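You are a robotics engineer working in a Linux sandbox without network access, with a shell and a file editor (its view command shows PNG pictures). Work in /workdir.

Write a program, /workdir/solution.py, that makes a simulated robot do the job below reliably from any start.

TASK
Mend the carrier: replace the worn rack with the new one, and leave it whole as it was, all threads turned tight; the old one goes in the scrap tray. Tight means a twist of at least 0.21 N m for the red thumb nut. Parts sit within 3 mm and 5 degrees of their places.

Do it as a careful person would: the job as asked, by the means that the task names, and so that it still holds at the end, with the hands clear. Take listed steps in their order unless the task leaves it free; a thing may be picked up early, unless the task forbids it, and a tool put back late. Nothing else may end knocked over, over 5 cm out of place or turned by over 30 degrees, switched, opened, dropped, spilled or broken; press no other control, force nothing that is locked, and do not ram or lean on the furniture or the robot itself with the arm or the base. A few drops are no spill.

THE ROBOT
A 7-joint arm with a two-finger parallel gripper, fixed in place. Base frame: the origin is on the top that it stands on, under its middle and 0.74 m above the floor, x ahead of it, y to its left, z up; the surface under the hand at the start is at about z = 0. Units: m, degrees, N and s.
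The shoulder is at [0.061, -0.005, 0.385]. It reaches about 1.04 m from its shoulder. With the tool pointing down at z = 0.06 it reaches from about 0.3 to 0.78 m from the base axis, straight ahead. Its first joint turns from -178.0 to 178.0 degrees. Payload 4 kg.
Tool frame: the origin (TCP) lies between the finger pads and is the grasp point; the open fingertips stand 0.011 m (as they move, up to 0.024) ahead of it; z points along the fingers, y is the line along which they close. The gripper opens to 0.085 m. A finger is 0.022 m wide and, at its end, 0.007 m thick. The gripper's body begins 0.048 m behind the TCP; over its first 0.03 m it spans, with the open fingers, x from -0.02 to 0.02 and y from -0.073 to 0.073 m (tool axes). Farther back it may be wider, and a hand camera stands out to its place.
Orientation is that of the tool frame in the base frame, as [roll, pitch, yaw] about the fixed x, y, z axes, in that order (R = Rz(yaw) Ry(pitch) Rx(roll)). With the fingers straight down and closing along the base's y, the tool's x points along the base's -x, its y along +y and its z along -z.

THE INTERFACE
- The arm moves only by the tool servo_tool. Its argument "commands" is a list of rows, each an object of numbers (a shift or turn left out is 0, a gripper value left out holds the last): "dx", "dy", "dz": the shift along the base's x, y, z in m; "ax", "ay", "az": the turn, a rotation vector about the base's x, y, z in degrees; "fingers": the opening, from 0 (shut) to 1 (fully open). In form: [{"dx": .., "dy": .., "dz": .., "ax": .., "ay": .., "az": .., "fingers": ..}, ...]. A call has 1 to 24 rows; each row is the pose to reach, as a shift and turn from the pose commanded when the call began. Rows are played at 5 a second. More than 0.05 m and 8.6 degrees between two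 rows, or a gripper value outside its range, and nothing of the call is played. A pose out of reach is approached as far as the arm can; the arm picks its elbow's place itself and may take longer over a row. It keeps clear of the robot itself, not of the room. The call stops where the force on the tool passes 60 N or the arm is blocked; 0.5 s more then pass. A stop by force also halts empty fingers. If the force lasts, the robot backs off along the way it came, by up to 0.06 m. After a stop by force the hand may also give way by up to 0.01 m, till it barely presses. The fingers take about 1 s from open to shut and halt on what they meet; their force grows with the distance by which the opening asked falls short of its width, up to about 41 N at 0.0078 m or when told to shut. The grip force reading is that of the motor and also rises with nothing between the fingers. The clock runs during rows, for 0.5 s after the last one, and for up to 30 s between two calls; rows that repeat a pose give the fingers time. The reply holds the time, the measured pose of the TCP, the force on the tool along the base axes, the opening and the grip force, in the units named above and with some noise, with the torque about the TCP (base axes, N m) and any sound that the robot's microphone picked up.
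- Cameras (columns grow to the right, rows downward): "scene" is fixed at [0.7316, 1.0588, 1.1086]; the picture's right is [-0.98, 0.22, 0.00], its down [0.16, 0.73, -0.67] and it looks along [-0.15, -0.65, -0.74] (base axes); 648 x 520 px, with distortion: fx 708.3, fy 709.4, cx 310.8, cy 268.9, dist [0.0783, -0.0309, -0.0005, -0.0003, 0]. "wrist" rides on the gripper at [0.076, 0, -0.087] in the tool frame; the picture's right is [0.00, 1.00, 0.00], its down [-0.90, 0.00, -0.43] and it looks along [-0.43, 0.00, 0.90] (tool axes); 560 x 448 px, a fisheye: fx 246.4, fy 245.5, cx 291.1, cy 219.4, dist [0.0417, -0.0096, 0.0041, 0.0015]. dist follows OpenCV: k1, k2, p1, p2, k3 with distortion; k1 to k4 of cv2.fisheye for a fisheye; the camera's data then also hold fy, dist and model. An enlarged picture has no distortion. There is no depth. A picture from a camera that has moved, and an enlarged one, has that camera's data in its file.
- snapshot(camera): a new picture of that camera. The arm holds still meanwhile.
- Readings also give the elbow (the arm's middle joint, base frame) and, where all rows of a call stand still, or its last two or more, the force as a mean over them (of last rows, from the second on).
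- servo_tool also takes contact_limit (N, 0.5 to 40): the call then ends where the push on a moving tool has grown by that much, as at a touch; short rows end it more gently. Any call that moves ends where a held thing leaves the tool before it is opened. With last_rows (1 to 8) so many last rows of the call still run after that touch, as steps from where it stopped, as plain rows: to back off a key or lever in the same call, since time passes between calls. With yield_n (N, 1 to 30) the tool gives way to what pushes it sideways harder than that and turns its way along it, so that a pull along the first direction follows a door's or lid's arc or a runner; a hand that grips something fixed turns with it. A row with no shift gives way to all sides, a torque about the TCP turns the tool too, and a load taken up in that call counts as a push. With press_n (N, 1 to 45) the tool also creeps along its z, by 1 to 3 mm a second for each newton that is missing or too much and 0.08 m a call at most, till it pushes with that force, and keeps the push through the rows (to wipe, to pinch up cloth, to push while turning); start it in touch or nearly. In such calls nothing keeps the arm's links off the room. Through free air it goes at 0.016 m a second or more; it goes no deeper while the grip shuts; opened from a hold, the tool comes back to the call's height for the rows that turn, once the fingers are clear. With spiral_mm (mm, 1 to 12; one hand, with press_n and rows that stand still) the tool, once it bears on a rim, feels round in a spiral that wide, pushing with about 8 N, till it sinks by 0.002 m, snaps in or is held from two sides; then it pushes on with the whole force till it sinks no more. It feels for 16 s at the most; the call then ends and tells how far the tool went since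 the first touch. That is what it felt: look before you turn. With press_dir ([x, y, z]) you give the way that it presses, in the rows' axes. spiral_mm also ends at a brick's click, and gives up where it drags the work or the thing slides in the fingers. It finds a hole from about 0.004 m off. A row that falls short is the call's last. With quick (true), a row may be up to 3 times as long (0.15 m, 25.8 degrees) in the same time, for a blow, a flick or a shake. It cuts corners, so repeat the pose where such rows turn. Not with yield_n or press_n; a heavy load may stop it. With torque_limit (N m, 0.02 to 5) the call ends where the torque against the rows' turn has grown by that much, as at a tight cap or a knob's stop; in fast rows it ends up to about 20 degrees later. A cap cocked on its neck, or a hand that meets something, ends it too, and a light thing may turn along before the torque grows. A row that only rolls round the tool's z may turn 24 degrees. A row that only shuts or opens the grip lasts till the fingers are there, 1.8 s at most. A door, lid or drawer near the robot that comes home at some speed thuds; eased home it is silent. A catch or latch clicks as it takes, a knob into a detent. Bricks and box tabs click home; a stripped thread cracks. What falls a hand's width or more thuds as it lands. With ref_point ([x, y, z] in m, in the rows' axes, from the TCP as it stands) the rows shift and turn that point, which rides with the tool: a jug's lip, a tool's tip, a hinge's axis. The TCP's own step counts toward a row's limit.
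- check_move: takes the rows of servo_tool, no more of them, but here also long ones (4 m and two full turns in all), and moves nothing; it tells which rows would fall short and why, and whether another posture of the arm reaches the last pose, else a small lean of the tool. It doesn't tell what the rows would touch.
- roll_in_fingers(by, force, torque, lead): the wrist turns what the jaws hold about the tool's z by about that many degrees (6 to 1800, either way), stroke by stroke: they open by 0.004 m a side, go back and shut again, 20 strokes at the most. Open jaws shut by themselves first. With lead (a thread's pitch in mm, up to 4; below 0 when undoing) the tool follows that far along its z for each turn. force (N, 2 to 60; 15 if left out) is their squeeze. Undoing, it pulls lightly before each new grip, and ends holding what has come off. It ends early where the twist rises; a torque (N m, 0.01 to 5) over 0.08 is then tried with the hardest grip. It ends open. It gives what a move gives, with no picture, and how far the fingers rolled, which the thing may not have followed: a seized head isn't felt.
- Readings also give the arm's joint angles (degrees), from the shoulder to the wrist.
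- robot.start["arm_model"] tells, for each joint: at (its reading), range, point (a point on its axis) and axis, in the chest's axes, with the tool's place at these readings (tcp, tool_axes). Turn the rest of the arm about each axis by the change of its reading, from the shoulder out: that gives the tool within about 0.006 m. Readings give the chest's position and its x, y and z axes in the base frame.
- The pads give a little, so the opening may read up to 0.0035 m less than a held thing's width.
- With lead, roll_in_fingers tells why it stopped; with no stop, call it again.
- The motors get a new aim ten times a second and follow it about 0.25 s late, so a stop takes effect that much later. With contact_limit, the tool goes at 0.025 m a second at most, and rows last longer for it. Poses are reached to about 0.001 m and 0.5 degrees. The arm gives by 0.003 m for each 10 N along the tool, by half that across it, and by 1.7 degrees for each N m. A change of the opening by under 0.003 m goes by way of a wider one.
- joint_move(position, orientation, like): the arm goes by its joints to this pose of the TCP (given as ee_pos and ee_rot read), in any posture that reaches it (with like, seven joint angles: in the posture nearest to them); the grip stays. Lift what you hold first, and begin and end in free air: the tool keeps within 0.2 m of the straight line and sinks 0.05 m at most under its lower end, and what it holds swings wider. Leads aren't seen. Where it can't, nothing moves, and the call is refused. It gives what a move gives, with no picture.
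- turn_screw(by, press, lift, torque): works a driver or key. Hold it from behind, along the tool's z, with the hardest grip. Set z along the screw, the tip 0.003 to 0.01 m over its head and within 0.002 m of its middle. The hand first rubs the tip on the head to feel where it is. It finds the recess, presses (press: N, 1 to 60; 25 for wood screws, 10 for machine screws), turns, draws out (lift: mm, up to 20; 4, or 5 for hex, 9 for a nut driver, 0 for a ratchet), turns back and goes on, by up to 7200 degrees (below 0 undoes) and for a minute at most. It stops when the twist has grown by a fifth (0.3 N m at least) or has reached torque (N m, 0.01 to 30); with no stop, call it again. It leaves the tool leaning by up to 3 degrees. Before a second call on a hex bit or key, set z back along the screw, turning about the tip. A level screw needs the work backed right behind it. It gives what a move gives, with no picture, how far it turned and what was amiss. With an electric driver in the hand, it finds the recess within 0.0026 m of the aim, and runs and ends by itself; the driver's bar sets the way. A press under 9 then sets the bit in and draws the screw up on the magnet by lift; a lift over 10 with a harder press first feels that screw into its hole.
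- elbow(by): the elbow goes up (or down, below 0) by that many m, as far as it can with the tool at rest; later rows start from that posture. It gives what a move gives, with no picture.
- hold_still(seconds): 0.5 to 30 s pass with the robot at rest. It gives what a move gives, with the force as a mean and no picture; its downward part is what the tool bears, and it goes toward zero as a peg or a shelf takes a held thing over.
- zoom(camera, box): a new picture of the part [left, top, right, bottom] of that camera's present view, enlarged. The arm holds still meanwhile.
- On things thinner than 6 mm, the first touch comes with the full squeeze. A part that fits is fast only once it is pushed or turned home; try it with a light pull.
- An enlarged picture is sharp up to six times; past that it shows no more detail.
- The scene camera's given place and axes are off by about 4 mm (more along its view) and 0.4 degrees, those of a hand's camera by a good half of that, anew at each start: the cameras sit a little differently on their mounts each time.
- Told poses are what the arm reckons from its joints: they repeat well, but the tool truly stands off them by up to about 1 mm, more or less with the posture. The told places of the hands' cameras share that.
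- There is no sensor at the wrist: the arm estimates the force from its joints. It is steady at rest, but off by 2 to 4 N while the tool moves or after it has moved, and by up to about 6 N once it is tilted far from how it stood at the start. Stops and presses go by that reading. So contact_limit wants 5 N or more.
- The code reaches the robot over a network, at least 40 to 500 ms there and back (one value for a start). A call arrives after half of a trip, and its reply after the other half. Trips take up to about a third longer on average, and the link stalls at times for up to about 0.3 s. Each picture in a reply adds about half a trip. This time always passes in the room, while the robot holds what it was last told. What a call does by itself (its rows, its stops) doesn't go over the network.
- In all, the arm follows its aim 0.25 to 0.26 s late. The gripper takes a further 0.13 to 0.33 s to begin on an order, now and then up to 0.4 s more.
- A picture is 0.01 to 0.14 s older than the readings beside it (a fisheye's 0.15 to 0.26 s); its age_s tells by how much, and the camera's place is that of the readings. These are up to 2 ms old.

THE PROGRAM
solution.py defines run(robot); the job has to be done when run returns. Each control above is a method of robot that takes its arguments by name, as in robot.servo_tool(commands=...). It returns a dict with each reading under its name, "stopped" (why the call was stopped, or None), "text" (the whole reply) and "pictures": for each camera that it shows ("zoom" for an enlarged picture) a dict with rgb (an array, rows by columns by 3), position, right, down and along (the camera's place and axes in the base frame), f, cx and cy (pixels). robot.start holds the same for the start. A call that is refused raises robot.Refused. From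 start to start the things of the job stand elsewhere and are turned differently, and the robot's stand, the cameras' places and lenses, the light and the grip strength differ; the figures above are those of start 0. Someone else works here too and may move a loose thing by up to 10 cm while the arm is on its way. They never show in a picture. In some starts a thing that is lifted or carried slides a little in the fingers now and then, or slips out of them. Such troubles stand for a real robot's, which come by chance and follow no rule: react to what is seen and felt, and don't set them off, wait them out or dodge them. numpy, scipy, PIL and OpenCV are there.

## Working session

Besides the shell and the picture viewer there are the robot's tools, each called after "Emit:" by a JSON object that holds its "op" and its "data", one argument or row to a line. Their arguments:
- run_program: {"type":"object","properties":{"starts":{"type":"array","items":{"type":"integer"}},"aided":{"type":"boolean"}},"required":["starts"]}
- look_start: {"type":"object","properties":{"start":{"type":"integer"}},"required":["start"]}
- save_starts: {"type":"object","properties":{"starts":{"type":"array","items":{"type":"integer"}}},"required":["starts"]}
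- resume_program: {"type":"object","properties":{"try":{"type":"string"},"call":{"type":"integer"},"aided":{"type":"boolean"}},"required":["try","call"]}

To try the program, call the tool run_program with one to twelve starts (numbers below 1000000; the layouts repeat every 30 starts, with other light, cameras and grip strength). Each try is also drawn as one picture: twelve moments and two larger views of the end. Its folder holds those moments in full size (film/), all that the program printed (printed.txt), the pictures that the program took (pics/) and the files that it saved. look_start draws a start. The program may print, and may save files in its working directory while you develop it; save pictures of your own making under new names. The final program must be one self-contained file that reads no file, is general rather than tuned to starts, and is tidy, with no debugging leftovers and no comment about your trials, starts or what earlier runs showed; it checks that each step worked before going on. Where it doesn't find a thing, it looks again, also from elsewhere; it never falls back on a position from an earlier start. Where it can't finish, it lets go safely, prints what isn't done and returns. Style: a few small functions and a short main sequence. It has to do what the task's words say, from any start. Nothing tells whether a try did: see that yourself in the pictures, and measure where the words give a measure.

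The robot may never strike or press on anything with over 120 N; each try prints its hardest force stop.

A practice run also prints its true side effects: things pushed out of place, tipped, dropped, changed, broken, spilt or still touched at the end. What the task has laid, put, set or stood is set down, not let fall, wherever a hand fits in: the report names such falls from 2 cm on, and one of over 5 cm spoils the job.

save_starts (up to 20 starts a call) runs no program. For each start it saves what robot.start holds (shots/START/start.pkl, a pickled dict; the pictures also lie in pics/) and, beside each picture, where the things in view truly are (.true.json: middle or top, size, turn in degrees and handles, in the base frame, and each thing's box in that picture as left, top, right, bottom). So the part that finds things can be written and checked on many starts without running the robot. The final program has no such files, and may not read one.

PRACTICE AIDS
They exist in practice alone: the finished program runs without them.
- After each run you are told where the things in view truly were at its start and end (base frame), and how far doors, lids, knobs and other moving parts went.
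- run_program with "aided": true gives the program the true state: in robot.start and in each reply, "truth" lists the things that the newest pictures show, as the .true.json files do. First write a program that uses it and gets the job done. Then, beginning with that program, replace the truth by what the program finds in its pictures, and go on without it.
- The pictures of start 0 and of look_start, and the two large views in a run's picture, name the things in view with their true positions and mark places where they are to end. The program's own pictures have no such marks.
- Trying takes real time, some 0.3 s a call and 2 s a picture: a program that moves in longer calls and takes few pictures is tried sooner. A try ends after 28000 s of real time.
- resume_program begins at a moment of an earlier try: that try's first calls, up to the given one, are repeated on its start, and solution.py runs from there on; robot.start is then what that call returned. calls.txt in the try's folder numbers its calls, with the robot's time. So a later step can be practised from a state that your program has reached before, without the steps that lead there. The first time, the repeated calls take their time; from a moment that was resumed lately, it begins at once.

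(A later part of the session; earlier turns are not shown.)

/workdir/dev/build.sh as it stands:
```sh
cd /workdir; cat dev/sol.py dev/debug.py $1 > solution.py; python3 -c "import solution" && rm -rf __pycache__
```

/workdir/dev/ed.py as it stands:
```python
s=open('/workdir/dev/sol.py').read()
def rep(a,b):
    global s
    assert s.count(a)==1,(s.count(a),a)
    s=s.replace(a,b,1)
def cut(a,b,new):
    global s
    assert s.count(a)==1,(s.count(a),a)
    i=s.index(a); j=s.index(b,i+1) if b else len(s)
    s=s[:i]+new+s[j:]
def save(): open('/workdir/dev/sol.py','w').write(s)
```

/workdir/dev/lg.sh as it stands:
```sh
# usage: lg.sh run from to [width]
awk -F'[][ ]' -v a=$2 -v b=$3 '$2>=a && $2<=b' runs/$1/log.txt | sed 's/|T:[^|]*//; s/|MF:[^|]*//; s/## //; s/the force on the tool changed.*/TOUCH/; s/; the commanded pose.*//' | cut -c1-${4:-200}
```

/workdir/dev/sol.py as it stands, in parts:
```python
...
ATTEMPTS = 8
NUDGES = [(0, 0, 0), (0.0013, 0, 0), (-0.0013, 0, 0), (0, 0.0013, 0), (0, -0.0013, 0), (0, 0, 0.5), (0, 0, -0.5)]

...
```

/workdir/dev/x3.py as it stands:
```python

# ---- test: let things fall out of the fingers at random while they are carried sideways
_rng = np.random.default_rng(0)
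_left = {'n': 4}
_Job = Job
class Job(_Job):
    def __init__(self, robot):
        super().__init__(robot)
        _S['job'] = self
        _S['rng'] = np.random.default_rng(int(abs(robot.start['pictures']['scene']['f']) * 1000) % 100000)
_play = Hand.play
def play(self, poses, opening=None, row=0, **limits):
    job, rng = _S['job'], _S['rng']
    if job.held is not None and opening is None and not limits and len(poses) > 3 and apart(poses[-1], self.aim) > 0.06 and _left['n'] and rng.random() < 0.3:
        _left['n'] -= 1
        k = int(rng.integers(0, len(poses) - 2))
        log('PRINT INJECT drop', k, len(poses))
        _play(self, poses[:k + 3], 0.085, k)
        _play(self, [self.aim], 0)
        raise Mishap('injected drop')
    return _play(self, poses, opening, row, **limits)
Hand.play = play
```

```bash
cd /workdir && for s in $(ls -d runs/024_*); do awk '/STEP/{step=$0} /align/{al=$0} /lowered/{ if ($5>3 || $5<-3) print FILENAME, step, "|", al, "|", $0}' $s/log.txt | sed -E 's/\[[0-9]+ [0-9]+s\]//g' | cut -c1-200; done; sed -n '/STEP screw_on the near nut/,/nut height/p' runs/024_start108/log.txt | grep -E "held|align|lowered|hone|located|nut height" | cut -c1-160; grep mount runs/024_start1*/log.txt
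```

```text
runs/024_start102/log.txt  STEP put_on the far block 0 |  align (-0.1,0.3,40.9|0.20,-0.10,0.00) |  lowered True 21.169859023665584 (-0.3,-0.1,21.2|0.10,-0.10,0.00)
runs/024_start102/log.txt  STEP put_on the far block 0 |  align (0.3,0.6,40.5|0.20,-0.10,0.00) |  lowered True 36.00144618239641 (-0.5,-0.3,36.0|0.20,-0.10,0.00)
runs/024_start106/log.txt  STEP screw_on the near nut 0 |  align (0.2,-0.5,9.2|0.10,-0.10,-0.05) |  lowered True 5.534571970671559 (0.3,-0.5,5.5|-0.10,-0.30,-0.05)
runs/024_start106/log.txt  STEP screw_on the near nut 0 |  align (0.9,-0.6,8.7|0.10,-0.10,-0.05) |  lowered True 5.7711129470988105 (1.2,-1.2,5.8|0.10,-0.20,-0.05)
runs/024_start106/log.txt  STEP screw_on the near nut 0 |  align (0.2,0.1,8.8|0.10,-0.10,-0.05) |  lowered True 5.863333951825423 (0.0,0.4,5.9|0.10,-0.10,-0.05)
runs/024_start108/log.txt  STEP put_on the far block 0 |  align (0.5,-0.1,41.2|-0.00,-0.10,-0.13) |  lowered True 20.94508240487454 (0.1,-0.1,20.9|-0.00,0.00,-0.13)
runs/024_start108/log.txt  STEP put_on the far block 0 |  align (0.7,-0.3,40.6|-0.00,-0.10,-0.13) |  lowered True 35.43835350915175 (-0.6,0.5,35.4|0.00,0.00,0.37)
runs/024_start108/log.txt  STEP screw_on the near nut 0 |  align (0.7,-0.0,8.8|0.10,0.10,-0.03) |  lowered True 5.1674748095209555 (0.4,-0.0,5.2|0.10,0.10,-0.03)
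runs/024_start108/log.txt  STEP screw_on the near nut 0 |  align (-0.1,-0.5,9.1|0.10,0.10,-0.03) |  lowered True 5.292261387032177 (0.2,-0.2,5.3|0.20,0.00,-0.03)
runs/024_start108/log.txt  STEP screw_on the near nut 0 |  align (-0.5,0.4,8.8|0.10,0.10,-0.03) |  lowered True 5.846537737239227 (-0.3,1.0,5.8|0.20,0.00,-0.03)
runs/024_start108/log.txt  STEP screw_on the near nut 0 |  align (-0.0,0.3,9.2|0.10,0.10,-0.03) |  lowered True 6.111915285389957 (0.2,1.0,6.1|0.20,0.00,-0.03)
runs/024_start110/log.txt  STEP put_on the far block 0 |  align (0.1,0.2,41.0|-0.10,-0.10,-0.12) |  lowered True 20.952564057155925 (-0.5,0.1,21.0|-0.10,-0.10,-0.12)
runs/024_start110/log.txt  STEP put_on the far block 0 |  align (0.1,-0.9,40.8|-0.10,-0.10,-0.12) |  lowered True 34.798934920686015 (-1.8,-0.5,34.8|-0.20,0.40,-0.02)
runs/024_start111/log.txt  STEP put_on the near block 0 |  align (-0.7,-0.4,40.2|-0.10,0.20,-0.09) |  lowered True 35.405452591883396 (0.2,0.3,35.4|-0.10,0.20,-0.19)
[214 499s] located the near nut 0 0 (269.2,354.7,0.0|0.00,0.00,-0.00)
[222 514s] held the near nut (1.1,0.7,26.6|-0.42,0.70,-0.00) 0.87
[223 517s] hone (-0.2,-0.5,-1.7|0.10,-0.10,0.03)
[224 518s] align (0.7,-0.0,8.8|0.10,0.10,-0.03)
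[225 520s] lowered True 5.1674748095209555 (0.4,-0.0,5.2|0.10,0.10,-0.03)
[228 522s] held the near nut (1.3,0.4,26.8|-0.46,0.81,-0.00) 0.85
[229 525s] hone (0.0,-1.2,-2.3|0.10,-0.10,0.03)
[230 526s] align (-0.1,-0.5,9.1|0.10,0.10,-0.03)
[231 528s] lowered True 5.292261387032177 (0.2,-0.2,5.3|0.20,0.00,-0.03)
[234 531s] held the near nut (0.7,0.6,26.1|-0.15,1.19,-0.00) 0.88
[235 534s] hone (-0.1,-0.4,-1.7|0.10,0.00,0.03)
[236 535s] align (-0.5,0.4,8.8|0.10,0.10,-0.03)
[237 536s] lowered True 5.846537737239227 (-0.3,1.0,5.8|0.20,0.00,-0.03)
[240 539s] held the near nut (0.9,0.5,25.9|0.05,1.19,0.00) 0.88
[241 542s] hone (0.1,-0.2,-2.2|0.10,-0.10,0.03)
[242 543s] align (-0.0,0.3,9.2|0.10,0.10,-0.03)
[243 545s] lowered True 6.111915285389957 (0.2,1.0,6.1|0.20,0.00,-0.03)
[246 548s] held the near nut (0.8,0.2,25.9|0.01,1.31,0.00) 0.88
[247 550s] hone (0.4,-0.6,-1.9|0.10,-0.10,0.03)
[248 552s] align (-0.3,-0.0,9.0|0.20,0.10,-0.03)
[249 553s] lowered True 0.5057019506347904 (-0.1,1.8,0.5|0.20,0.10,-0.03)
[273 639s] nut height (307.2,244.4,58.4|0.52,-0.11,0.03) expected (307.8,244.6,58.9|0.00,0.00,0.03) height 59.18
runs/024_start100/log.txt:[17 27s] mount [0.0945 0.1487 2.9755] [-0.0575 -0.0555 -0.0654] res 0.9
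runs/024_start101/log.txt:[17 35s] mount [ 2.4932 -1.3573 -3.1413] [-0.0021 -0.0165 -0.0923] res 0.6
runs/024_start102/log.txt:[18 28s] mount [-1.0863  0.826   3.5072] [-0.0411 -0.0627 -0.0178] res 0.9
runs/024_start103/log.txt:[18 30s] mount [-3.5843  1.4198  0.3836] [-0.0913  0.2039  0.3662] res 1.0
runs/024_start104/log.txt:[18 31s] mount [ 0.1551  1.2698 -2.465 ] [-0.2809  0.0154 -0.0111] res 0.7
runs/024_start105/log.txt:[17 27s] mount [1.2168 1.3964 0.6819] [-0.1183  0.0532  0.0302] res 0.6
runs/024_start106/log.txt:[18 32s] mount [0.8116 1.6027 1.0913] [-0.0322  0.0024 -0.0045] res 0.6
runs/024_start107/log.txt:[18 28s] mount [ 0.6246  0.8117 -1.0611] [ 0.1132  0.1037 -0.0552] res 0.8
runs/024_start108/log.txt:[18 33s] mount [ 0.4613  1.4743 -2.2993] [-0.0836  0.197   0.2088] res 1.0
runs/024_start109/log.txt:[18 32s] mount [-0.3657  2.2712  0.9558] [ 0.0105  0.0669 -0.5766] res 0.8
runs/024_start110/log.txt:[18 29s] mount [-3.1531  2.8607  3.5639] [-0.0499  0.1599  0.0508] res 0.8
runs/024_start111/log.txt:[19 30s] mount [ 3.5661 -0.6855 -3.8736] [-0.0937  0.0575  0.1748] res 0.8
```

```bash
cd /workdir && sed -n '/STEP put_on the far block 0/,/STEP screw_on/p' runs/020_start3/log.txt | grep -E "STEP|PRINT|held|align|lowered|located" | cut -c1-160; for r in 016 017 018 020 024; do for s in runs/${r}_*; do sed -n '/STEP put_on the far block 0/,/STEP screw_on/p' $s/log.txt | grep lowered | head -3 | awk -v s=$s '{printf "%s ", ($5>3? sprintf("%.1f",$5):"ok") " " $6} END{print s}' | sed -E 's/\|[^)]*\)/)/g'; done; done
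```

```text
[193 401s] STEP put_on the far block 0
[196 403s] located the far block 0 0 (455.5,363.4,0.0|0.00,0.00,45.21)
[202 413s] PRINT INJECT drop 4 7
[204 417s] PRINT Amiss: injected drop
[228 443s] located the far block 0 0 (547.6,395.3,0.0|0.00,0.00,34.92)
[228 443s] STEP put_on the far block 1
[238 458s] located the far block 0 0 (547.7,395.1,0.0|0.00,0.00,34.71)
[246 479s] held the far block (-6.8,-0.1,22.8|-0.64,1.25,-0.20) 0.47
[248 482s] align (0.2,0.0,41.2|-0.10,0.10,0.33)
[249 484s] lowered True 31.35375592601153 (-0.0,0.4,31.4|-0.10,0.10,0.33)
[252 487s] held the far block (-6.8,-0.2,22.9|-0.66,0.62,-0.28) 0.47
[254 489s] align (0.6,0.1,40.9|-0.10,0.10,0.33)
[255 491s] lowered True 31.45294577049698 (0.9,0.6,31.5|-0.10,0.10,0.33)
[258 493s] held the far block (-6.8,-0.1,22.8|-0.78,1.05,-0.39) 0.47
[260 496s] align (0.0,0.2,41.0|-0.10,0.10,0.33)
[261 498s] lowered True 28.944255256449004 (-0.7,0.2,29.0|-0.10,0.10,0.33)
[264 500s] held the far block (-6.6,-0.1,22.8|-0.79,0.75,-0.35) 0.44
[266 503s] align (-0.1,0.2,40.6|-0.10,0.10,-0.07)
[267 505s] lowered True 30.963955631986035 (-0.3,-0.9,31.0|-0.10,0.10,-0.07)
[270 507s] held the far block (-6.8,-0.1,22.8|-0.72,0.78,-0.27) 0.47
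[272 510s] align (-0.4,-0.4,41.3|-0.10,0.10,-0.07)
[273 512s] lowered True 31.56537291577316 (-0.0,1.2,31.6|-0.10,0.10,-0.07)
[276 514s] held the far block (-6.7,-0.0,22.7|-0.72,1.02,-0.37) 0.45
[278 517s] align (-0.7,0.1,41.3|-0.10,0.00,-0.07)
[279 518s] lowered True 31.34575798438781 (-0.2,0.2,31.4|-0.10,0.10,-0.07)
[282 521s] held the far block (-7.2,0.2,23.3|-0.80,0.44,-0.36) 0.48
[284 524s] align (-0.1,-0.3,40.7|-0.10,0.10,0.03)
[285 525s] lowered True 30.660676902126955 (-0.2,0.1,30.7|-0.10,0.10,0.03)
[286 527s] PRINT Amiss: the far block does not go down onto its seat
[288 530s] held the far block (-11.9,0.3,25.0|-0.51,-18.05,0.15) 0.66
[292 537s] STEP put_on the far block 2
[295 538s] located the far block 0 0 (460.5,368.3,0.0|0.00,0.00,45.22)
[303 550s] held the far block (0.2,0.4,28.0|0.10,0.11,0.12) 0.66
[305 552s] align (0.4,-0.0,40.6|-0.10,-0.10,0.13)
[306 554s] lowered True 34.5734539181287 (-0.8,-0.0,34.6|-0.10,0.00,0.13)
[309 556s] held the far block (0.4,0.6,27.6|-0.10,0.15,-0.31) 0.78
[311 559s] align (-0.2,0.2,41.4|-0.10,-0.10,0.13)
[312 560s] lowered True 37.20545291141001 (0.7,0.1,37.2|-0.10,-0.10,0.13)
[315 562s] held the far block (0.5,0.3,27.7|0.02,0.07,-0.33) 0.73
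[317 565s] align (-0.5,-0.4,40.4|-0.10,-0.10,0.13)
[318 568s] lowered True -0.02308058152878517 (0.2,0.2,-0.0|-0.10,0.00,0.13)
[320 570s] STEP screw_on the near nut 0
runs/016_start17
runs/016_start19
20.5 (-0.5,0.4,20.5) 37.0 (1.1,0.6,37.0) ok (0.7,0.1,0.1) runs/016_start20
ok (-0.7,-0.4,-0.6) runs/016_start21
ok (-0.6,-0.4,0.3) runs/016_start24
ok (-0.3,0.2,-0.2) runs/016_start25
runs/016_start26
ok (-0.8,-0.0,-0.4) runs/016_start27
ok (-0.8,-0.6,-0.3) runs/016_start28
20.9 (-0.6,0.1,20.9) 36.5 (0.3,-0.0,36.5) ok (0.2,-0.3,-0.3) runs/016_start29
runs/017_start1
34.9 (-0.6,-0.0,34.9) 36.0 (-1.0,-0.1,36.0) ok (0.3,-0.0,-0.2) runs/017_start17
ok (-0.6,0.1,-0.0) runs/017_start19
35.3 (0.4,0.1,35.3) 35.5 (-1.4,-0.3,35.5) ok (0.3,-0.2,-0.3) runs/017_start2
ok (-0.8,-0.2,-0.3) runs/017_start25
34.8 (-0.3,-0.2,34.8) 36.0 (-0.5,-0.2,36.0) ok (0.2,0.1,-0.1) runs/017_start26
ok (-0.6,-0.3,-0.3) runs/017_start27
20.8 (-0.8,-0.1,20.8) 36.1 (-0.9,-0.1,36.1) ok (0.3,-0.3,-0.3) runs/017_start4
34.9 (0.1,-0.4,34.9) 36.3 (-0.2,0.2,36.3) ok (0.6,0.1,0.0) runs/017_start6
ok (-0.5,-0.2,-1.1) runs/017_start7
ok (-0.7,-0.4,0.4) runs/017_start8
ok (-0.8,-0.1,0.2) runs/017_start9
34.6 (-1.2,-0.1,34.6) 36.4 (0.4,-0.1,36.4) ok (0.6,0.3,-1.2) runs/018_start1
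runs/018_start10
ok (-0.3,0.2,-0.1) runs/018_start12
34.8 (-0.5,-0.2,34.8) 36.7 (-0.4,-0.3,36.7) ok (0.4,0.2,-0.0) runs/018_start13
ok (-0.6,0.4,-0.0) runs/018_start14
runs/018_start17
ok (-0.6,-0.0,0.1) runs/018_start20
runs/018_start21
35.7 (-0.1,0.2,35.7) 35.7 (-0.8,-0.7,35.7) ok (0.3,0.4,-0.1) runs/018_start23
ok (-0.8,-0.3,-0.2) runs/018_start24
ok (-0.4,0.8,-0.4) runs/018_start27
35.3 (-0.6,0.3,35.3) 36.8 (-0.2,-0.1,36.8) ok (-0.1,0.1,-0.1) runs/018_start4
35.5 (0.1,-0.0,35.5) 36.6 (0.9,0.1,36.6) ok (0.4,0.3,-0.2) runs/020_start1
ok (-0.7,-0.1,-0.3) runs/020_start10
runs/020_start11
35.8 (-0.0,0.2,35.8) 36.6 (-0.4,0.2,36.6) ok (0.4,-0.1,0.0) runs/020_start12
35.7 (-0.3,-0.1,35.7) 35.9 (-1.4,0.1,35.9) ok (0.4,-0.1,0.1) runs/020_start13
runs/020_start17
ok (-0.1,0.4,-0.4) runs/020_start18
ok (-0.6,0.0,0.1) runs/020_start21
35.3 (-1.0,0.1,35.3) 36.3 (-0.7,0.3,36.3) ok (0.0,0.3,-0.8) runs/020_start23
runs/020_start27
31.4 (-0.0,0.4,31.4) 31.5 (0.9,0.6,31.5) 28.9 (-0.7,0.2,29.0) runs/020_start3
33.8 (-0.6,0.2,33.8) ok (-2.0,-0.1,-0.9) runs/020_start7
ok (-0.3,0.2,-0.4) runs/024_start100
ok (-0.5,0.4,-0.4) runs/024_start101
21.2 (-0.3,-0.1,21.2) 36.0 (-0.5,-0.3,36.0) ok (0.7,-0.2,0.0) runs/024_start102
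ok (0.7,-0.1,-0.3) runs/024_start103
ok (0.1,0.3,0.2) runs/024_start104
ok (0.3,0.1,-0.4) runs/024_start105
ok (-0.0,0.5,-0.1) runs/024_start106
ok (-0.1,-0.3,-0.1) runs/024_start107
20.9 (0.1,-0.1,20.9) 35.4 (-0.6,0.5,35.4) ok (0.6,0.1,-0.1) runs/024_start108
ok (-0.5,-0.1,0.5) runs/024_start109
21.0 (-0.5,0.1,21.0) 34.8 (-1.8,-0.5,34.8) ok (0.4,-0.2,-0.4) runs/024_start110
ok (-0.5,0.3,-0.3) runs/024_start111
```

```bash
cd /workdir && python3 - <<'E'
exec(open('dev/ed.py').read())
rep("NUDGES = [(0, 0, 0), (0.0013, 0, 0), (-0.0013, 0, 0),", "NUDGES = [(0, 0, 0), (-0.0013, 0, 0), (0.0013, 0, 0),")
save()
E
grep -n "^NUDGES" dev/sol.py; sh dev/build.sh dev/x3.py; du -sh runs; df -h /workdir | tail -1; cat dev/debug.py | head -80
```

```text
32:NUDGES = [(0, 0, 0), (-0.0013, 0, 0), (0.0013, 0, 0), (0, 0.0013, 0), (0, -0.0013, 0), (0, 0, 0.5), (0, 0, -0.5)]
3.6G	runs
/dev/vda        252G  5.1G   77G   7% /


# ======== development wrapper
import pickle as _pk, time as _time
np.set_printoptions(precision=4, suppress=True, linewidth=250)
_S = {'n': 0, 't': 0.0, 'truth': None, 'fit': 0}
_print = print
def log(*a):
    with open('log.txt', 'a') as f: _print(f"[{_S['n']} {_S['t']:.0f}s]", *a, file=f)
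def print(*a):
    log('PRINT', *a); _print(f"[{_S['n']} {_S['t']:.0f}s]", *a)
def show(p):
    if p is None: return 'None'
    return f"({p[0,3]*1000:.1f},{p[1,3]*1000:.1f},{p[2,3]*1000:.1f}|" + ','.join(f'{a:.2f}' for a in Rotation.from_matrix(p[:3,:3]).as_euler('xyz',degrees=True)) + ')'
def log_save(name, data): _pk.dump(data, open(f"{name}.pkl", 'wb'))
def log_fit(pic, kind, pose, pixels, agrees, change):
    _S['fit'] += 1
    names = {'red': 'red thumb nut' if kind.length < .1 else 'scrap tray', 'green': 'green end block', 'white': 'rack', 'yellow': 'worn rack'}
    tr = ''
    c = placed(pose, kind.height / 2 * Z)
    ts = [t for t in (_S['truth'] or []) if t['name'] == names[kind.tint]]
    if ts:
        t = min(ts, key=lambda t: np.linalg.norm(np.array(t['centre']) - c))
        tr = f"ERR {np.round((c - t['centre']) * 1000, 1)} yaw {wrapped(yaw_of(pose) - t['yaw'], kind.period):.1f} tilt {t['tilt']}"
    log(f"fit{_S['fit']}", kind.tint, kind.roll, kind.pitch, show(pose), f'q={np.mean(agrees):.2f} n={len(agrees)}', tr)
    im = pic['rgb'][:, :, ::-1].copy()
    for p, g in zip(pixels, agrees): cv2.circle(im, tuple(np.round(p * 16).astype(int)), 16, (255, 0, 0) if g else (0, 0, 255), -1, cv2.LINE_AA, 4)
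    cv2.imwrite(f"fit{_S['fit']:03d}_{_S['n']}.jpg", im)
    _pk.dump(({k: v for k, v in pic.items() if k != 'rgb'}, kind.tint, kind.length, pose, ts, kind.roll), open(f"fit{_S['fit']:03d}_{_S['n']}.pkl", 'wb'))
class _Proxy:
    def __init__(s, robot): s._r = robot; s.start = robot.start; s.Refused = robot.Refused
    def __getattr__(s, name):
        def call(**kw):
            r = getattr(s._r, name)(**kw); _S['n'] += 1
            if r.get('pictures'): _S['truth'] = r.get('truth')
            if 'ee_pos' in r:
                _S['t'] = r['time']
                skip = ('elbow', 'chest', 'joints allow', 'time')
                txt = '|'.join(l for l in r['text'].split('\n') if not l.startswith(skip))
                for a, b in [('ee_', ''), ('joint angles', 'q'), ('ft_force', 'F'), ('finger_force', 'ff'), ('opening', 'op'), ('mean force', 'MF'), ('torque:', 'T:'), (', ', ','), (': ', ':'), ("; the commanded pose now lies on the row's line,as far along as the tool got", '')]: txt = txt.replace(a, b)
                log('##', name[:5], len(kw.get('commands', [])), txt)
            return r
        return call
_run = run
def run(robot): _run(_Proxy(robot))
```

Emit:
{"op": "run_program", "data": {
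  "starts": [17,11,27,2,5,9,14,16,22,25,28,29],
  "aided": true
}}

```text
start 17: the program ran to its end; ended at 964 s after 358 calls; force stops 0; side effects: none; picture: runs/025_start17/film.png
truly, at the start (base frame, m): rack middle [0.655, 0.429, 0.018], turned 114.0 degrees; green end block middle [0.592, 0.316, 0.046], turned -135.0 degrees; green end block middle [0.419, 0.143, 0.046], turned -135.0 degrees; red thumb nut middle [0.592, 0.316, 0.066], turned -135.0 degrees; red thumb nut middle [0.419, 0.143, 0.066], turned -135.0 degrees; worn rack middle [0.506, 0.23, 0.04], turned -135.0 degrees; mend scrap top [0.389, -0.064, 0.004], turned -135.0 degrees; leaflet middle [0.683, -0.03, 0.133], turned -133.0 degrees; scrap tray middle [0.389, -0.064, 0.018], turned -135.0 degrees
truly, at the end (base frame, m): rack middle [0.506, 0.23, 0.04], turned 45.0 degrees; green end block middle [0.592, 0.316, 0.046], turned -135.0 degrees; green end block middle [0.419, 0.143, 0.046], turned -135.0 degrees; red thumb nut middle [0.592, 0.316, 0.066], turned 119.0 degrees; red thumb nut middle [0.419, 0.143, 0.066], turned 143.0 degrees; worn rack middle [0.41, -0.07, 0.022], turned -141.0 degrees; mend scrap top [0.398, -0.078, 0.004], turned -141.0 degrees; leaflet middle [0.683, -0.03, 0.133], turned -133.0 degrees
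[114 339s] Amiss: injected drop
[141 395s] Amiss: injected drop
[159 429s] Amiss: injected drop
[185 479s] Amiss: injected drop
[218 539s] Amiss: stopped in row 1: the held thing left the tool; the commanded pose is now the measured one
[358 964s] The carrier is mended.

start 11: the program ran to its end; ended at 1055 s after 401 calls; force stops 0; side effects: none; picture: runs/025_start11/film.png
truly, at the start (base frame, m): rack middle [0.667, 0.345, 0.018], turned 60.0 degrees; green end block middle [0.486, 0.21, 0.046], turned -135.0 degrees; green end block middle [0.313, 0.037, 0.046], turned -135.0 degrees; red thumb nut middle [0.486, 0.21, 0.066], turned -135.0 degrees; red thumb nut middle [0.313, 0.037, 0.066], turned -135.0 degrees; worn rack middle [0.4, 0.124, 0.04], turned -135.0 degrees; mend scrap top [0.283, -0.17, 0.004], turned -135.0 degrees; leaflet middle [0.648, -0.053, 0.133], turned -133.0 degrees; scrap tray middle [0.283, -0.17, 0.018], turned -135.0 degrees
truly, at the end (base frame, m): rack middle [0.4, 0.124, 0.04], turned -135.0 degrees; green end block middle [0.486, 0.21, 0.046], turned -135.0 degrees; green end block middle [0.313, 0.037, 0.046], turned -135.0 degrees; red thumb nut middle [0.486, 0.21, 0.066], turned 135.0 degrees; red thumb nut middle [0.313, 0.037, 0.066], turned 163.0 degrees; worn rack middle [0.293, -0.169, 0.021], turned -136.0 degrees; mend scrap top [0.287, -0.176, 0.004], turned -137.0 degrees; leaflet middle [0.651, -0.057, 0.133], turned -134.0 degrees
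[141 400s] Amiss: injected drop
[163 449s] Amiss: the fingers met something on the way to the worn rack
[204 532s] Amiss: injected drop
[250 650s] Amiss: injected drop
[254 659s] Amiss: the new rack did not come to rest
[401 1055s] The carrier is mended.

start 27: the program ran to its end; ended at 1151 s after 479 calls; force stops 0; side effects: none; picture: runs/025_start27/film.png
truly, at the start (base frame, m): rack middle [0.023, 0.385, 0.018], turned -26.0 degrees; green end block middle [0.308, 0.245, 0.046], turned 0.0 degrees; green end block middle [0.553, 0.245, 0.046], turned 0.0 degrees; red thumb nut middle [0.308, 0.245, 0.066], turned 0.0 degrees; red thumb nut middle [0.553, 0.245, 0.066], turned 0.0 degrees; worn rack middle [0.43, 0.245, 0.04], turned 0.0 degrees; mend scrap top [0.72, 0.37, 0.004], turned 0.0 degrees; leaflet middle [0.419, 0.574, 0.133], turned 4.0 degrees
truly, at the end (base frame, m): rack middle [0.43, 0.245, 0.04], turned 180.0 degrees; green end block middle [0.308, 0.245, 0.046], turned 0.0 degrees; green end block middle [0.553, 0.245, 0.046], turned 0.0 degrees; red thumb nut middle [0.308, 0.245, 0.066], turned -142.0 degrees; red thumb nut middle [0.553, 0.245, 0.066], turned -40.0 degrees; worn rack middle [0.709, 0.377, 0.022], turned -2.0 degrees; mend scrap top [0.721, 0.377, 0.004], turned -2.0 degrees; scrap tray middle [0.721, 0.377, 0.018], turned -2.0 degrees; leaflet middle [0.419, 0.574, 0.133], turned 4.0 degrees
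[138 369s] Amiss: stopped in row 4: the arm was blocked; the commanded pose is now the measured one
[154 411s] Amiss: the worn rack does not come up
[165 437s] Amiss: the worn rack does not come up
[176 462s] Amiss: the worn rack does not come up
[187 487s] Amiss: the worn rack does not come up
[206 528s] Amiss: the worn rack does not come up
[216 548s] Amiss: injected drop
[360 866s] Amiss: injected drop
[396 938s] Amiss: stopped in row 7: the held thing left the tool; the commanded pose is now the measured one
[426 994s] Amiss: stopped in row 5: the held thing left the tool; the commanded pose is now the measured one
[479 1151s] The carrier is mended.

start 2: the program ran to its end; ended at 692 s after 283 calls; force stops 0; side effects: none; picture: runs/025_start2/film.png
truly, at the start (base frame, m): rack middle [0.64, 0.216, 0.018], turned 37.0 degrees; green end block middle [0.522, 0.316, 0.046], turned -135.0 degrees; green end block middle [0.348, 0.143, 0.046], turned -135.0 degrees; red thumb nut middle [0.522, 0.316, 0.066], turned -135.0 degrees; red thumb nut middle [0.348, 0.143, 0.066], turned -135.0 degrees; worn rack middle [0.435, 0.23, 0.04], turned -135.0 degrees; mend scrap top [0.318, -0.064, 0.004], turned -135.0 degrees
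truly, at the end (base frame, m): rack middle [0.435, 0.23, 0.04], turned 45.0 degrees; green end block middle [0.522, 0.316, 0.046], turned -135.0 degrees; green end block middle [0.348, 0.143, 0.046], turned -134.0 degrees; red thumb nut middle [0.522, 0.316, 0.066], turned 121.0 degrees; red thumb nut middle [0.348, 0.143, 0.066], turned 132.0 degrees; worn rack middle [0.325, -0.056, 0.022], turned -135.0 degrees; mend scrap top [0.318, -0.064, 0.004], turned -135.0 degrees; leaflet middle [0.695, 0.001, 0.133], turned -138.0 degrees
[283 692s] The carrier is mended.

start 5: the program ran to its end; ended at 747 s after 320 calls; force stops 0; side effects: none; picture: runs/025_start5/film.png
truly, at the start (base frame, m): rack middle [0.427, 0.388, 0.018], turned -114.0 degrees; green end block middle [0.592, 0.316, 0.046], turned -135.0 degrees; green end block middle [0.419, 0.143, 0.046], turned -135.0 degrees; red thumb nut middle [0.592, 0.316, 0.066], turned -135.0 degrees; red thumb nut middle [0.419, 0.143, 0.066], turned -135.0 degrees; worn rack middle [0.506, 0.23, 0.04], turned -135.0 degrees; mend scrap top [0.389, -0.064, 0.004], turned -135.0 degrees; leaflet middle [0.753, 0.035, 0.133], turned -132.0 degrees; scrap tray middle [0.389, -0.064, 0.018], turned -135.0 degrees
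truly, at the end (base frame, m): rack middle [0.506, 0.23, 0.04], turned -135.0 degrees; green end block middle [0.593, 0.316, 0.046], turned -135.0 degrees; green end block middle [0.419, 0.143, 0.046], turned -135.0 degrees; red thumb nut middle [0.592, 0.316, 0.066], turned 140.0 degrees; red thumb nut middle [0.419, 0.143, 0.066], turned 143.0 degrees; worn rack middle [0.396, -0.055, 0.022], turned -135.0 degrees; mend scrap top [0.389, -0.064, 0.004], turned -135.0 degrees; leaflet middle [0.753, 0.035, 0.133], turned -132.0 degrees
[78 178s] Amiss: injected drop
[162 379s] Amiss: the fingers missed the new rack
[207 446s] Amiss: injected drop
[320 747s] The carrier is mended.

start 9: the program ran to its end; ended at 706 s after 283 calls; force stops 0; side effects: none; picture: runs/025_start9/film.png
truly, at the start (base frame, m): rack middle [0.723, 0.197, 0.018], turned -142.0 degrees; green end block middle [0.592, 0.246, 0.046], turned -135.0 degrees; green end block middle [0.419, 0.072, 0.046], turned -135.0 degrees; red thumb nut middle [0.592, 0.246, 0.066], turned -135.0 degrees; red thumb nut middle [0.419, 0.072, 0.066], turned -135.0 degrees; worn rack middle [0.506, 0.159, 0.04], turned -135.0 degrees; mend scrap top [0.389, -0.134, 0.004], turned -135.0 degrees; leaflet middle [0.751, -0.059, 0.133], turned -125.0 degrees; scrap tray middle [0.389, -0.134, 0.018], turned -135.0 degrees
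truly, at the end (base frame, m): rack middle [0.506, 0.159, 0.04], turned -135.0 degrees; green end block middle [0.592, 0.246, 0.046], turned -135.0 degrees; green end block middle [0.419, 0.072, 0.046], turned -135.0 degrees; red thumb nut middle [0.592, 0.246, 0.066], turned 140.0 degrees; red thumb nut middle [0.419, 0.072, 0.066], turned 157.0 degrees; worn rack middle [0.395, -0.127, 0.022], turned -135.0 degrees; mend scrap top [0.389, -0.134, 0.004], turned -135.0 degrees; leaflet middle [0.751, -0.059, 0.133], turned -125.0 degrees
[283 706s] The carrier is mended.

start 14: the program ran to its end; ended at 1246 s after 372 calls; force stops 0; side effects: none; picture: runs/025_start14/film.png
truly, at the start (base frame, m): rack middle [0.806, 0.28, 0.018], turned -65.0 degrees; green end block middle [0.628, 0.281, 0.046], turned -135.0 degrees; green end block middle [0.454, 0.108, 0.046], turned -135.0 degrees; red thumb nut middle [0.628, 0.281, 0.066], turned -135.0 degrees; red thumb nut middle [0.454, 0.108, 0.066], turned -135.0 degrees; worn rack middle [0.541, 0.194, 0.04], turned -135.0 degrees; mend scrap top [0.424, -0.099, 0.004], turned -135.0 degrees; scrap tray middle [0.424, -0.099, 0.018], turned -135.0 degrees; leaflet middle [0.753, -0.103, 0.133], turned -133.0 degrees
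truly, at the end (base frame, m): rack middle [0.55, 0.221, 0.04], turned 52.0 degrees; green end block middle [0.619, 0.116, 0.012], turned -135.0 degrees; green end block middle [0.407, 0.244, 0.012], turned -135.0 degrees; red thumb nut middle [0.676, 0.173, 0.008], turned -175.0 degrees; red thumb nut middle [0.351, 0.159, 0.008], turned -159.0 degrees; worn rack middle [0.431, -0.092, 0.022], turned -135.0 degrees; mend scrap top [0.424, -0.099, 0.004], turned -135.0 degrees; leaflet middle [0.791, -0.134, 0.133], turned -135.0 degrees; scrap tray middle [0.424, -0.099, 0.018], turned -135.0 degrees
[41 84s] Amiss: injected drop
[192 517s] Amiss: injected drop
[209 556s] Amiss: injected drop
[243 624s] Amiss: injected drop
[278 817s] Amiss: the new rack was not found
[315 1018s] Amiss: the fingers missed the new rack
[345 1164s] Amiss: the fingers missed the new rack
[351 1183s] Amiss: the fingers met something on the way to the new rack
[357 1202s] Amiss: the fingers met something on the way to the new rack
[364 1222s] Amiss: the fingers met something on the way to the new rack
[370 1243s] Amiss: the hand has met something
[372 1246s] Not done: put on, the new rack
[372 1246s] Not done: put on, the near block
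[372 1246s] Not done: put on, the far block
[372 1246s] Not done: screw on, the near nut
[372 1246s] Not done: screw on, the far nut

start 16: the program ran to its end; ended at 661 s after 286 calls; force stops 0; side effects: none; picture: runs/025_start16/film.png
truly, at the start (base frame, m): rack middle [0.656, 0.282, 0.018], turned -23.0 degrees; green end block middle [0.486, 0.21, 0.046], turned -135.0 degrees; green end block middle [0.313, 0.037, 0.046], turned -135.0 degrees; red thumb nut middle [0.486, 0.21, 0.066], turned -135.0 degrees; red thumb nut middle [0.313, 0.037, 0.066], turned -135.0 degrees; worn rack middle [0.4, 0.124, 0.04], turned -135.0 degrees; mend scrap top [0.283, -0.17, 0.004], turned -135.0 degrees; leaflet middle [0.661, -0.11, 0.133], turned -127.0 degrees; scrap tray middle [0.283, -0.17, 0.018], turned -135.0 degrees
truly, at the end (base frame, m): rack middle [0.4, 0.124, 0.04], turned 45.0 degrees; green end block middle [0.486, 0.211, 0.046], turned -135.0 degrees; green end block middle [0.313, 0.037, 0.046], turned -135.0 degrees; red thumb nut middle [0.486, 0.21, 0.066], turned 146.0 degrees; red thumb nut middle [0.313, 0.037, 0.066], turned 154.0 degrees; worn rack middle [0.291, -0.163, 0.022], turned -135.0 degrees; mend scrap top [0.283, -0.17, 0.004], turned -135.0 degrees; leaflet middle [0.661, -0.11, 0.133], turned -127.0 degrees
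[286 661s] The carrier is mended.

start 22: the program ran to its end; ended at 596 s after 293 calls; force stops 0; side effects: none; picture: runs/025_start22/film.png
truly, at the start (base frame, m): rack middle [0.734, 0.427, 0.018], turned 151.0 degrees; green end block middle [0.521, 0.316, 0.046], turned -135.0 degrees; green end block middle [0.348, 0.143, 0.046], turned -135.0 degrees; red thumb nut middle [0.521, 0.316, 0.066], turned -135.0 degrees; red thumb nut middle [0.348, 0.143, 0.066], turned -135.0 degrees; worn rack middle [0.435, 0.23, 0.04], turned -135.0 degrees; mend scrap top [0.318, -0.064, 0.004], turned -135.0 degrees; leaflet middle [0.728, 0.027, 0.133], turned -137.0 degrees; scrap tray middle [0.318, -0.064, 0.018], turned -135.0 degrees
truly, at the end (base frame, m): rack middle [0.669, 0.309, 0.018], turned -135.0 degrees; green end block middle [0.428, 0.406, 0.012], turned -135.0 degrees; green end block middle [0.486, 0.126, 0.012], turned -136.0 degrees; red thumb nut middle [0.556, 0.421, 0.008], turned 130.0 degrees; red thumb nut middle [0.286, 0.266, 0.008], turned 96.0 degrees; worn rack middle [0.466, 0.175, 0.017], turned -133.0 degrees; mend scrap top [0.323, -0.07, 0.004], turned -137.0 degrees; leaflet middle [0.728, 0.027, 0.133], turned -137.0 degrees; scrap tray middle [0.323, -0.07, 0.018], turned -137.0 degrees
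[158 378s] Amiss: injected drop
[187 422s] Amiss: the fingers met something on the way to the worn rack
[203 446s] Amiss: the fingers met something on the way to the worn rack
[227 483s] Amiss: the fingers met something on the way to the worn rack
[243 510s] Amiss: the fingers met something on the way to the worn rack
[259 538s] Amiss: the fingers met something on the way to the worn rack
[275 566s] Amiss: the fingers met something on the way to the worn rack
[291 593s] Amiss: the fingers met something on the way to the worn rack
[293 596s] Not done: scrap, the worn rack
[293 596s] Not done: put on, the new rack
[293 596s] Not done: put on, the near block
[293 596s] Not done: put on, the far block
[293 596s] Not done: screw on, the near nut
[293 596s] Not done: screw on, the far nut

start 25: the program ran to its end; ended at 703 s after 282 calls; force stops 0; side effects: none; picture: runs/025_start25/film.png
truly, at the start (base frame, m): rack middle [0.634, 0.132, 0.018], turned 54.0 degrees; green end block middle [0.592, 0.246, 0.046], turned -135.0 degrees; green end block middle [0.419, 0.072, 0.046], turned -135.0 degrees; red thumb nut middle [0.592, 0.246, 0.066], turned -135.0 degrees; red thumb nut middle [0.419, 0.072, 0.066], turned -135.0 degrees; worn rack middle [0.506, 0.159, 0.04], turned -135.0 degrees; mend scrap top [0.389, -0.134, 0.004], turned -135.0 degrees
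truly, at the end (base frame, m): rack middle [0.506, 0.159, 0.04], turned 45.0 degrees; green end block middle [0.592, 0.246, 0.046], turned -135.0 degrees; green end block middle [0.419, 0.072, 0.046], turned -135.0 degrees; red thumb nut middle [0.592, 0.246, 0.066], turned 147.0 degrees; red thumb nut middle [0.419, 0.072, 0.066], turned 155.0 degrees; worn rack middle [0.396, -0.127, 0.022], turned -135.0 degrees; mend scrap top [0.389, -0.134, 0.004], turned -135.0 degrees; leaflet middle [0.708, -0.111, 0.133], turned -131.0 degrees
[282 703s] The carrier is mended.

start 28: the program ran to its end; ended at 671 s after 285 calls; force stops 0; side effects: none; picture: runs/025_start28/film.png
truly, at the start (base frame, m): rack middle [0.593, 0.358, 0.018], turned 145.0 degrees; green end block middle [0.486, 0.281, 0.046], turned -135.0 degrees; green end block middle [0.313, 0.108, 0.046], turned -135.0 degrees; red thumb nut middle [0.486, 0.281, 0.066], turned -135.0 degrees; red thumb nut middle [0.313, 0.108, 0.066], turned -135.0 degrees; worn rack middle [0.4, 0.194, 0.04], turned -135.0 degrees; mend scrap top [0.283, -0.099, 0.004], turned -135.0 degrees
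truly, at the end (base frame, m): rack middle [0.4, 0.194, 0.04], turned -135.0 degrees; green end block middle [0.486, 0.281, 0.046], turned -135.0 degrees; green end block middle [0.313, 0.108, 0.046], turned -135.0 degrees; red thumb nut middle [0.486, 0.281, 0.066], turned 106.0 degrees; red thumb nut middle [0.313, 0.108, 0.066], turned 149.0 degrees; worn rack middle [0.289, -0.091, 0.022], turned -135.0 degrees; mend scrap top [0.283, -0.099, 0.004], turned -135.0 degrees; leaflet middle [0.647, -0.025, 0.133], turned -128.0 degrees
[285 671s] The carrier is mended.

start 29: the program ran to its end; ended at 1035 s after 433 calls; force stops 0; side effects: none; picture: runs/025_start29/film.png
truly, at the start (base frame, m): rack middle [0.696, 0.478, 0.018], turned 63.0 degrees; green end block middle [0.557, 0.281, 0.046], turned -135.0 degrees; green end block middle [0.384, 0.108, 0.046], turned -135.0 degrees; red thumb nut middle [0.557, 0.281, 0.066], turned -135.0 degrees; red thumb nut middle [0.384, 0.108, 0.066], turned -135.0 degrees; worn rack middle [0.47, 0.194, 0.04], turned -135.0 degrees; mend scrap top [0.354, -0.099, 0.004], turned -135.0 degrees
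truly, at the end (base frame, m): rack middle [0.47, 0.194, 0.04], turned 45.0 degrees; green end block middle [0.557, 0.281, 0.046], turned 45.0 degrees; green end block middle [0.383, 0.108, 0.046], turned -135.0 degrees; red thumb nut middle [0.557, 0.281, 0.066], turned 36.0 degrees; red thumb nut middle [0.384, 0.108, 0.066], turned 155.0 degrees; worn rack middle [0.362, -0.092, 0.022], turned -135.0 degrees; mend scrap top [0.354, -0.099, 0.004], turned -135.0 degrees; leaflet middle [0.75, -0.027, 0.133], turned -137.0 degrees
[206 488s] Amiss: injected drop
[225 515s] Amiss: injected drop
[306 703s] Amiss: injected drop
[353 811s] Amiss: injected drop
[433 1035s] The carrier is mended.
```

```bash
cd /workdir && sh dev/lg.sh 025_start27 129 156 230 | grep -v "fit\|spot"
```

```text
[129 350s] servo 3 pos:[0.5902,0.135,0.1155]|rot:[-179.9,0.0,0.1]|F:[1.0,-1.8,-2.1]|op:0.0548|ff:0.1|q:[6.1,52.2,-14.2,84.2,15.7,45.5,-26.0]
[129 350s] STEP scrap the worn rack 0
[130 353s] servo 11 pos:[0.7542,0.3687,0.1999]|rot:[-173.6,-12.4,-0.3]|F:[-0.1,-0.1,0.3]|op:0.0853|ff:0.0|q:[25.9,71.6,-12.5,22.6,12.8,72.4,-30.4]
[130 353s] arrive (0.2,-0.1,0.2|-0.18,0.02,-0.17)
[131 353s] located the scrap tray 0 0 (720.6,368.5,0.0|0.00,0.00,0.37)
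[131 353s] grip the worn rack (-33.5,0.0,27.5|180.00,0.00,0.00) 9.6
[132 357s] servo 12 pos:[0.3962,0.2445,0.1155]|rot:[179.9,-0.3,0.0]|F:[1.9,0.5,-0.6]|op:0.0483|ff:0.0|q:[28.3,41.2,-11.1,112.4,16.3,27.7,-51.1]
[133 359s] servo 3 pos:[0.3962,0.2444,0.0939]|rot:[179.9,-0.1,0.1]|F:[1.0,-0.6,1.1]|op:0.0483|ff:0.0|q:[29.2,44.0,-9.8,112.6,16.9,24.7,-51.6]
[133 359s] arrive (0.1,-0.3,0.6|-0.10,0.10,-0.16)
[134 361s] servo 8 pos:[0.3962,0.2444,0.0493]|rot:[179.9,-0.1,0.0]|F:[1.4,-1.3,-0.3]|op:0.0483|ff:0.2|q:[31.1,49.9,-7.1,112.6,17.8,18.5,-52.5]
[135 362s] servo 1 pos:[0.3966,0.2445,0.0498]|rot:[179.9,-0.2,0.0]|F:[1.0,-1.6,-0.6]|op:0.0483|ff:0.0|q:[31.0,49.9,-7.1,112.6,17.8,18.5,-52.5]
[136 364s] servo 1 pos:[0.3965,0.2446,0.0497]|rot:[179.9,-0.1,0.0]|F:[0.5,0.8,6.4]|op:0.034|ff:40.3|q:[31.1,49.9,-7.1,112.5,17.8,18.6,-52.5]
[137 368s] servo 11 pos:[0.3969,0.245,0.1156]|rot:[179.9,0.0,0.0]|F:[1.5,-0.5,-2.8]|op:0.034|ff:40.9|q:[28.5,41.3,-10.7,112.0,15.3,28.0,-50.2]
[137 368s] PRINT INJECT drop 6 11
[138 369s] servo 9 pos:[0.4165,0.2478,0.1188]|rot:[172.8,8.3,0.2]|F:[1.8,-2.3,1.9]|op:0.0|ff:32.9|q:[27.2,47.6,-13.1,96.4,13.9,48.7,-46.7]|stops so far:1|stopped in row 4:the arm was blocked
[138 369s] PRINT Amiss: stopped in row 4: the arm was blocked
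[139 371s] servo 1 pos:[0.4159,0.2481,0.1172]|rot:[172.7,8.1,0.2]|F:[0.7,-1.8,1.5]|op:0.05|ff:0.0|q:[27.5,47.6,-12.9,96.8,14.1,48.2,-47.0]|stops so far:1
[140 372s] servo 2 pos:[0.4158,0.2484,0.1436]|rot:[172.8,8.0,0.2]|F:[1.4,-0.5,-2.6]|op:0.05|ff:0.0|q:[27.1,44.7,-13.5,96.2,13.3,51.5,-46.4]|stops so far:1
[141 374s] servo 5 pos:[0.4781,0.2447,0.1984]|rot:[179.8,-0.3,-0.2]|F:[2.3,-2.1,0.3]|op:0.0848|ff:0.1|q:[19.9,38.3,-16.3,95.4,13.9,48.2,-42.4]|stops so far:1
[141 374s] arrive (-0.7,-0.3,1.6|-0.20,0.30,0.14)
[142 374s] located the worn rack 180 0 (445.5,242.7,58.3|-4.20,-0.07,-0.30)
[142 374s] STEP scrap the worn rack 1
[143 389s] servo 11 pos:[0.7529,0.3683,0.198]|rot:[-173.4,-12.5,-0.3]|F:[1.1,0.0,0.8]|op:0.0848|ff:0.1|q:[25.5,71.1,-13.4,24.2,13.5,71.3,-30.7]|stops so far:1
[143 389s] arrive (-1.6,0.6,1.6|0.02,0.11,-0.05)
[144 390s] servo 3 pos:[0.7536,0.3693,0.2001]|rot:[-173.4,-12.4,-0.3]|F:[1.3,-0.5,0.3]|op:0.0848|ff:0.0|q:[25.6,71.4,-13.4,23.1,13.5,72.0,-30.6]|stops so far:1
[145 390s] located the scrap tray 0 0 (720.4,368.5,0.0|0.00,0.00,0.42)
[146 394s] servo 11 pos:[0.4788,0.2426,0.2001]|rot:[-179.9,-0.3,-0.1]|F:[2.4,0.0,-2.0]|op:0.0848|ff:0.2|q:[20.1,38.0,-15.5,95.5,12.9,48.0,-41.2]|stops so far:1
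[146 394s] arrive (-0.2,-0.1,-0.1|0.10,0.30,-0.20)
[147 394s] located the worn rack 180 0 (446.2,240.5,56.7|-7.68,0.84,-0.29)
[147 394s] grip the worn rack (33.5,0.0,41.0|180.00,0.00,0.00) 50.9
[148 403s] servo 4 pos:[0.4806,0.2462,0.1421]|rot:[172.4,0.6,-0.3]|F:[1.5,-0.8,-0.2]|op:0.0481|ff:0.1|q:[27.9,46.0,-9.9,91.8,17.3,48.9,-47.6]|stops so far:1
[148 403s] arrive (0.2,-0.3,-0.4|0.08,0.24,0.05)
[149 405s] servo 8 pos:[0.4798,0.2457,0.0968]|rot:[172.4,0.6,-0.3]|F:[1.6,0.1,-0.2]|op:0.0481|ff:0.1|q:[28.2,50.7,-9.5,92.7,19.5,43.6,-49.8]|stops so far:1
[150 406s] servo 1 pos:[0.4802,0.246,0.0972]|rot:[172.4,0.6,-0.3]|F:[1.3,-0.6,-0.8]|op:0.0481|ff:0.1|q:[28.2,50.7,-9.5,92.7,19.4,43.6,-49.8]|stops so far:1
[151 408s] servo 1 pos:[0.4803,0.2472,0.0976]|rot:[172.7,0.5,-0.2]|F:[1.1,1.4,0.0]|op:0.0351|ff:41.1|q:[28.0,50.6,-9.7,92.8,19.4,43.4,-49.6]|stops so far:1
[152 409s] servo 6 pos:[0.4802,0.2472,0.0977]|rot:[173.1,0.4,0.0]|F:[2.5,1.6,-0.3]|op:0.0351|ff:41.3|q:[27.9,50.4,-9.7,93.2,19.4,42.7,-49.3]|stops so far:1|stopped in row 3:TOUCH
[153 410s] servo 1 pos:[0.4805,0.2459,0.0978]|rot:[172.3,1.0,-0.5]|F:[2.7,-1.4,0.0]|op:0.0459|ff:0.1|q:[28.0,50.8,-9.6,92.2,19.1,44.3,-49.4]|stops so far:1
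[154 411s] servo 1 pos:[0.4803,0.2465,0.1157]|rot:[172.4,0.9,-0.4]|F:[0.7,-0.8,-0.6]|op:0.0459|ff:0.1|q:[27.8,48.9,-10.1,92.1,18.6,46.1,-48.8]|stops so far:1
[154 411s] PRINT Amiss: the worn rack does not come up
[154 411s] STEP scrap the worn rack 2
[155 414s] servo 11 pos:[0.754,0.3691,0.2002]|rot:[-173.5,-12.3,-0.3]|F:[0.3,0.0,-0.4]|op:0.0853|ff:0.0|q:[25.7,71.7,-13.3,22.3,13.4,72.7,-30.5]|stops so far:1
[155 414s] arrive (0.1,-0.4,-0.1|-0.08,-0.08,0.02)
[156 414s] located the scrap tray 0 0 (720.5,368.6,0.0|0.00,0.00,0.41)
```

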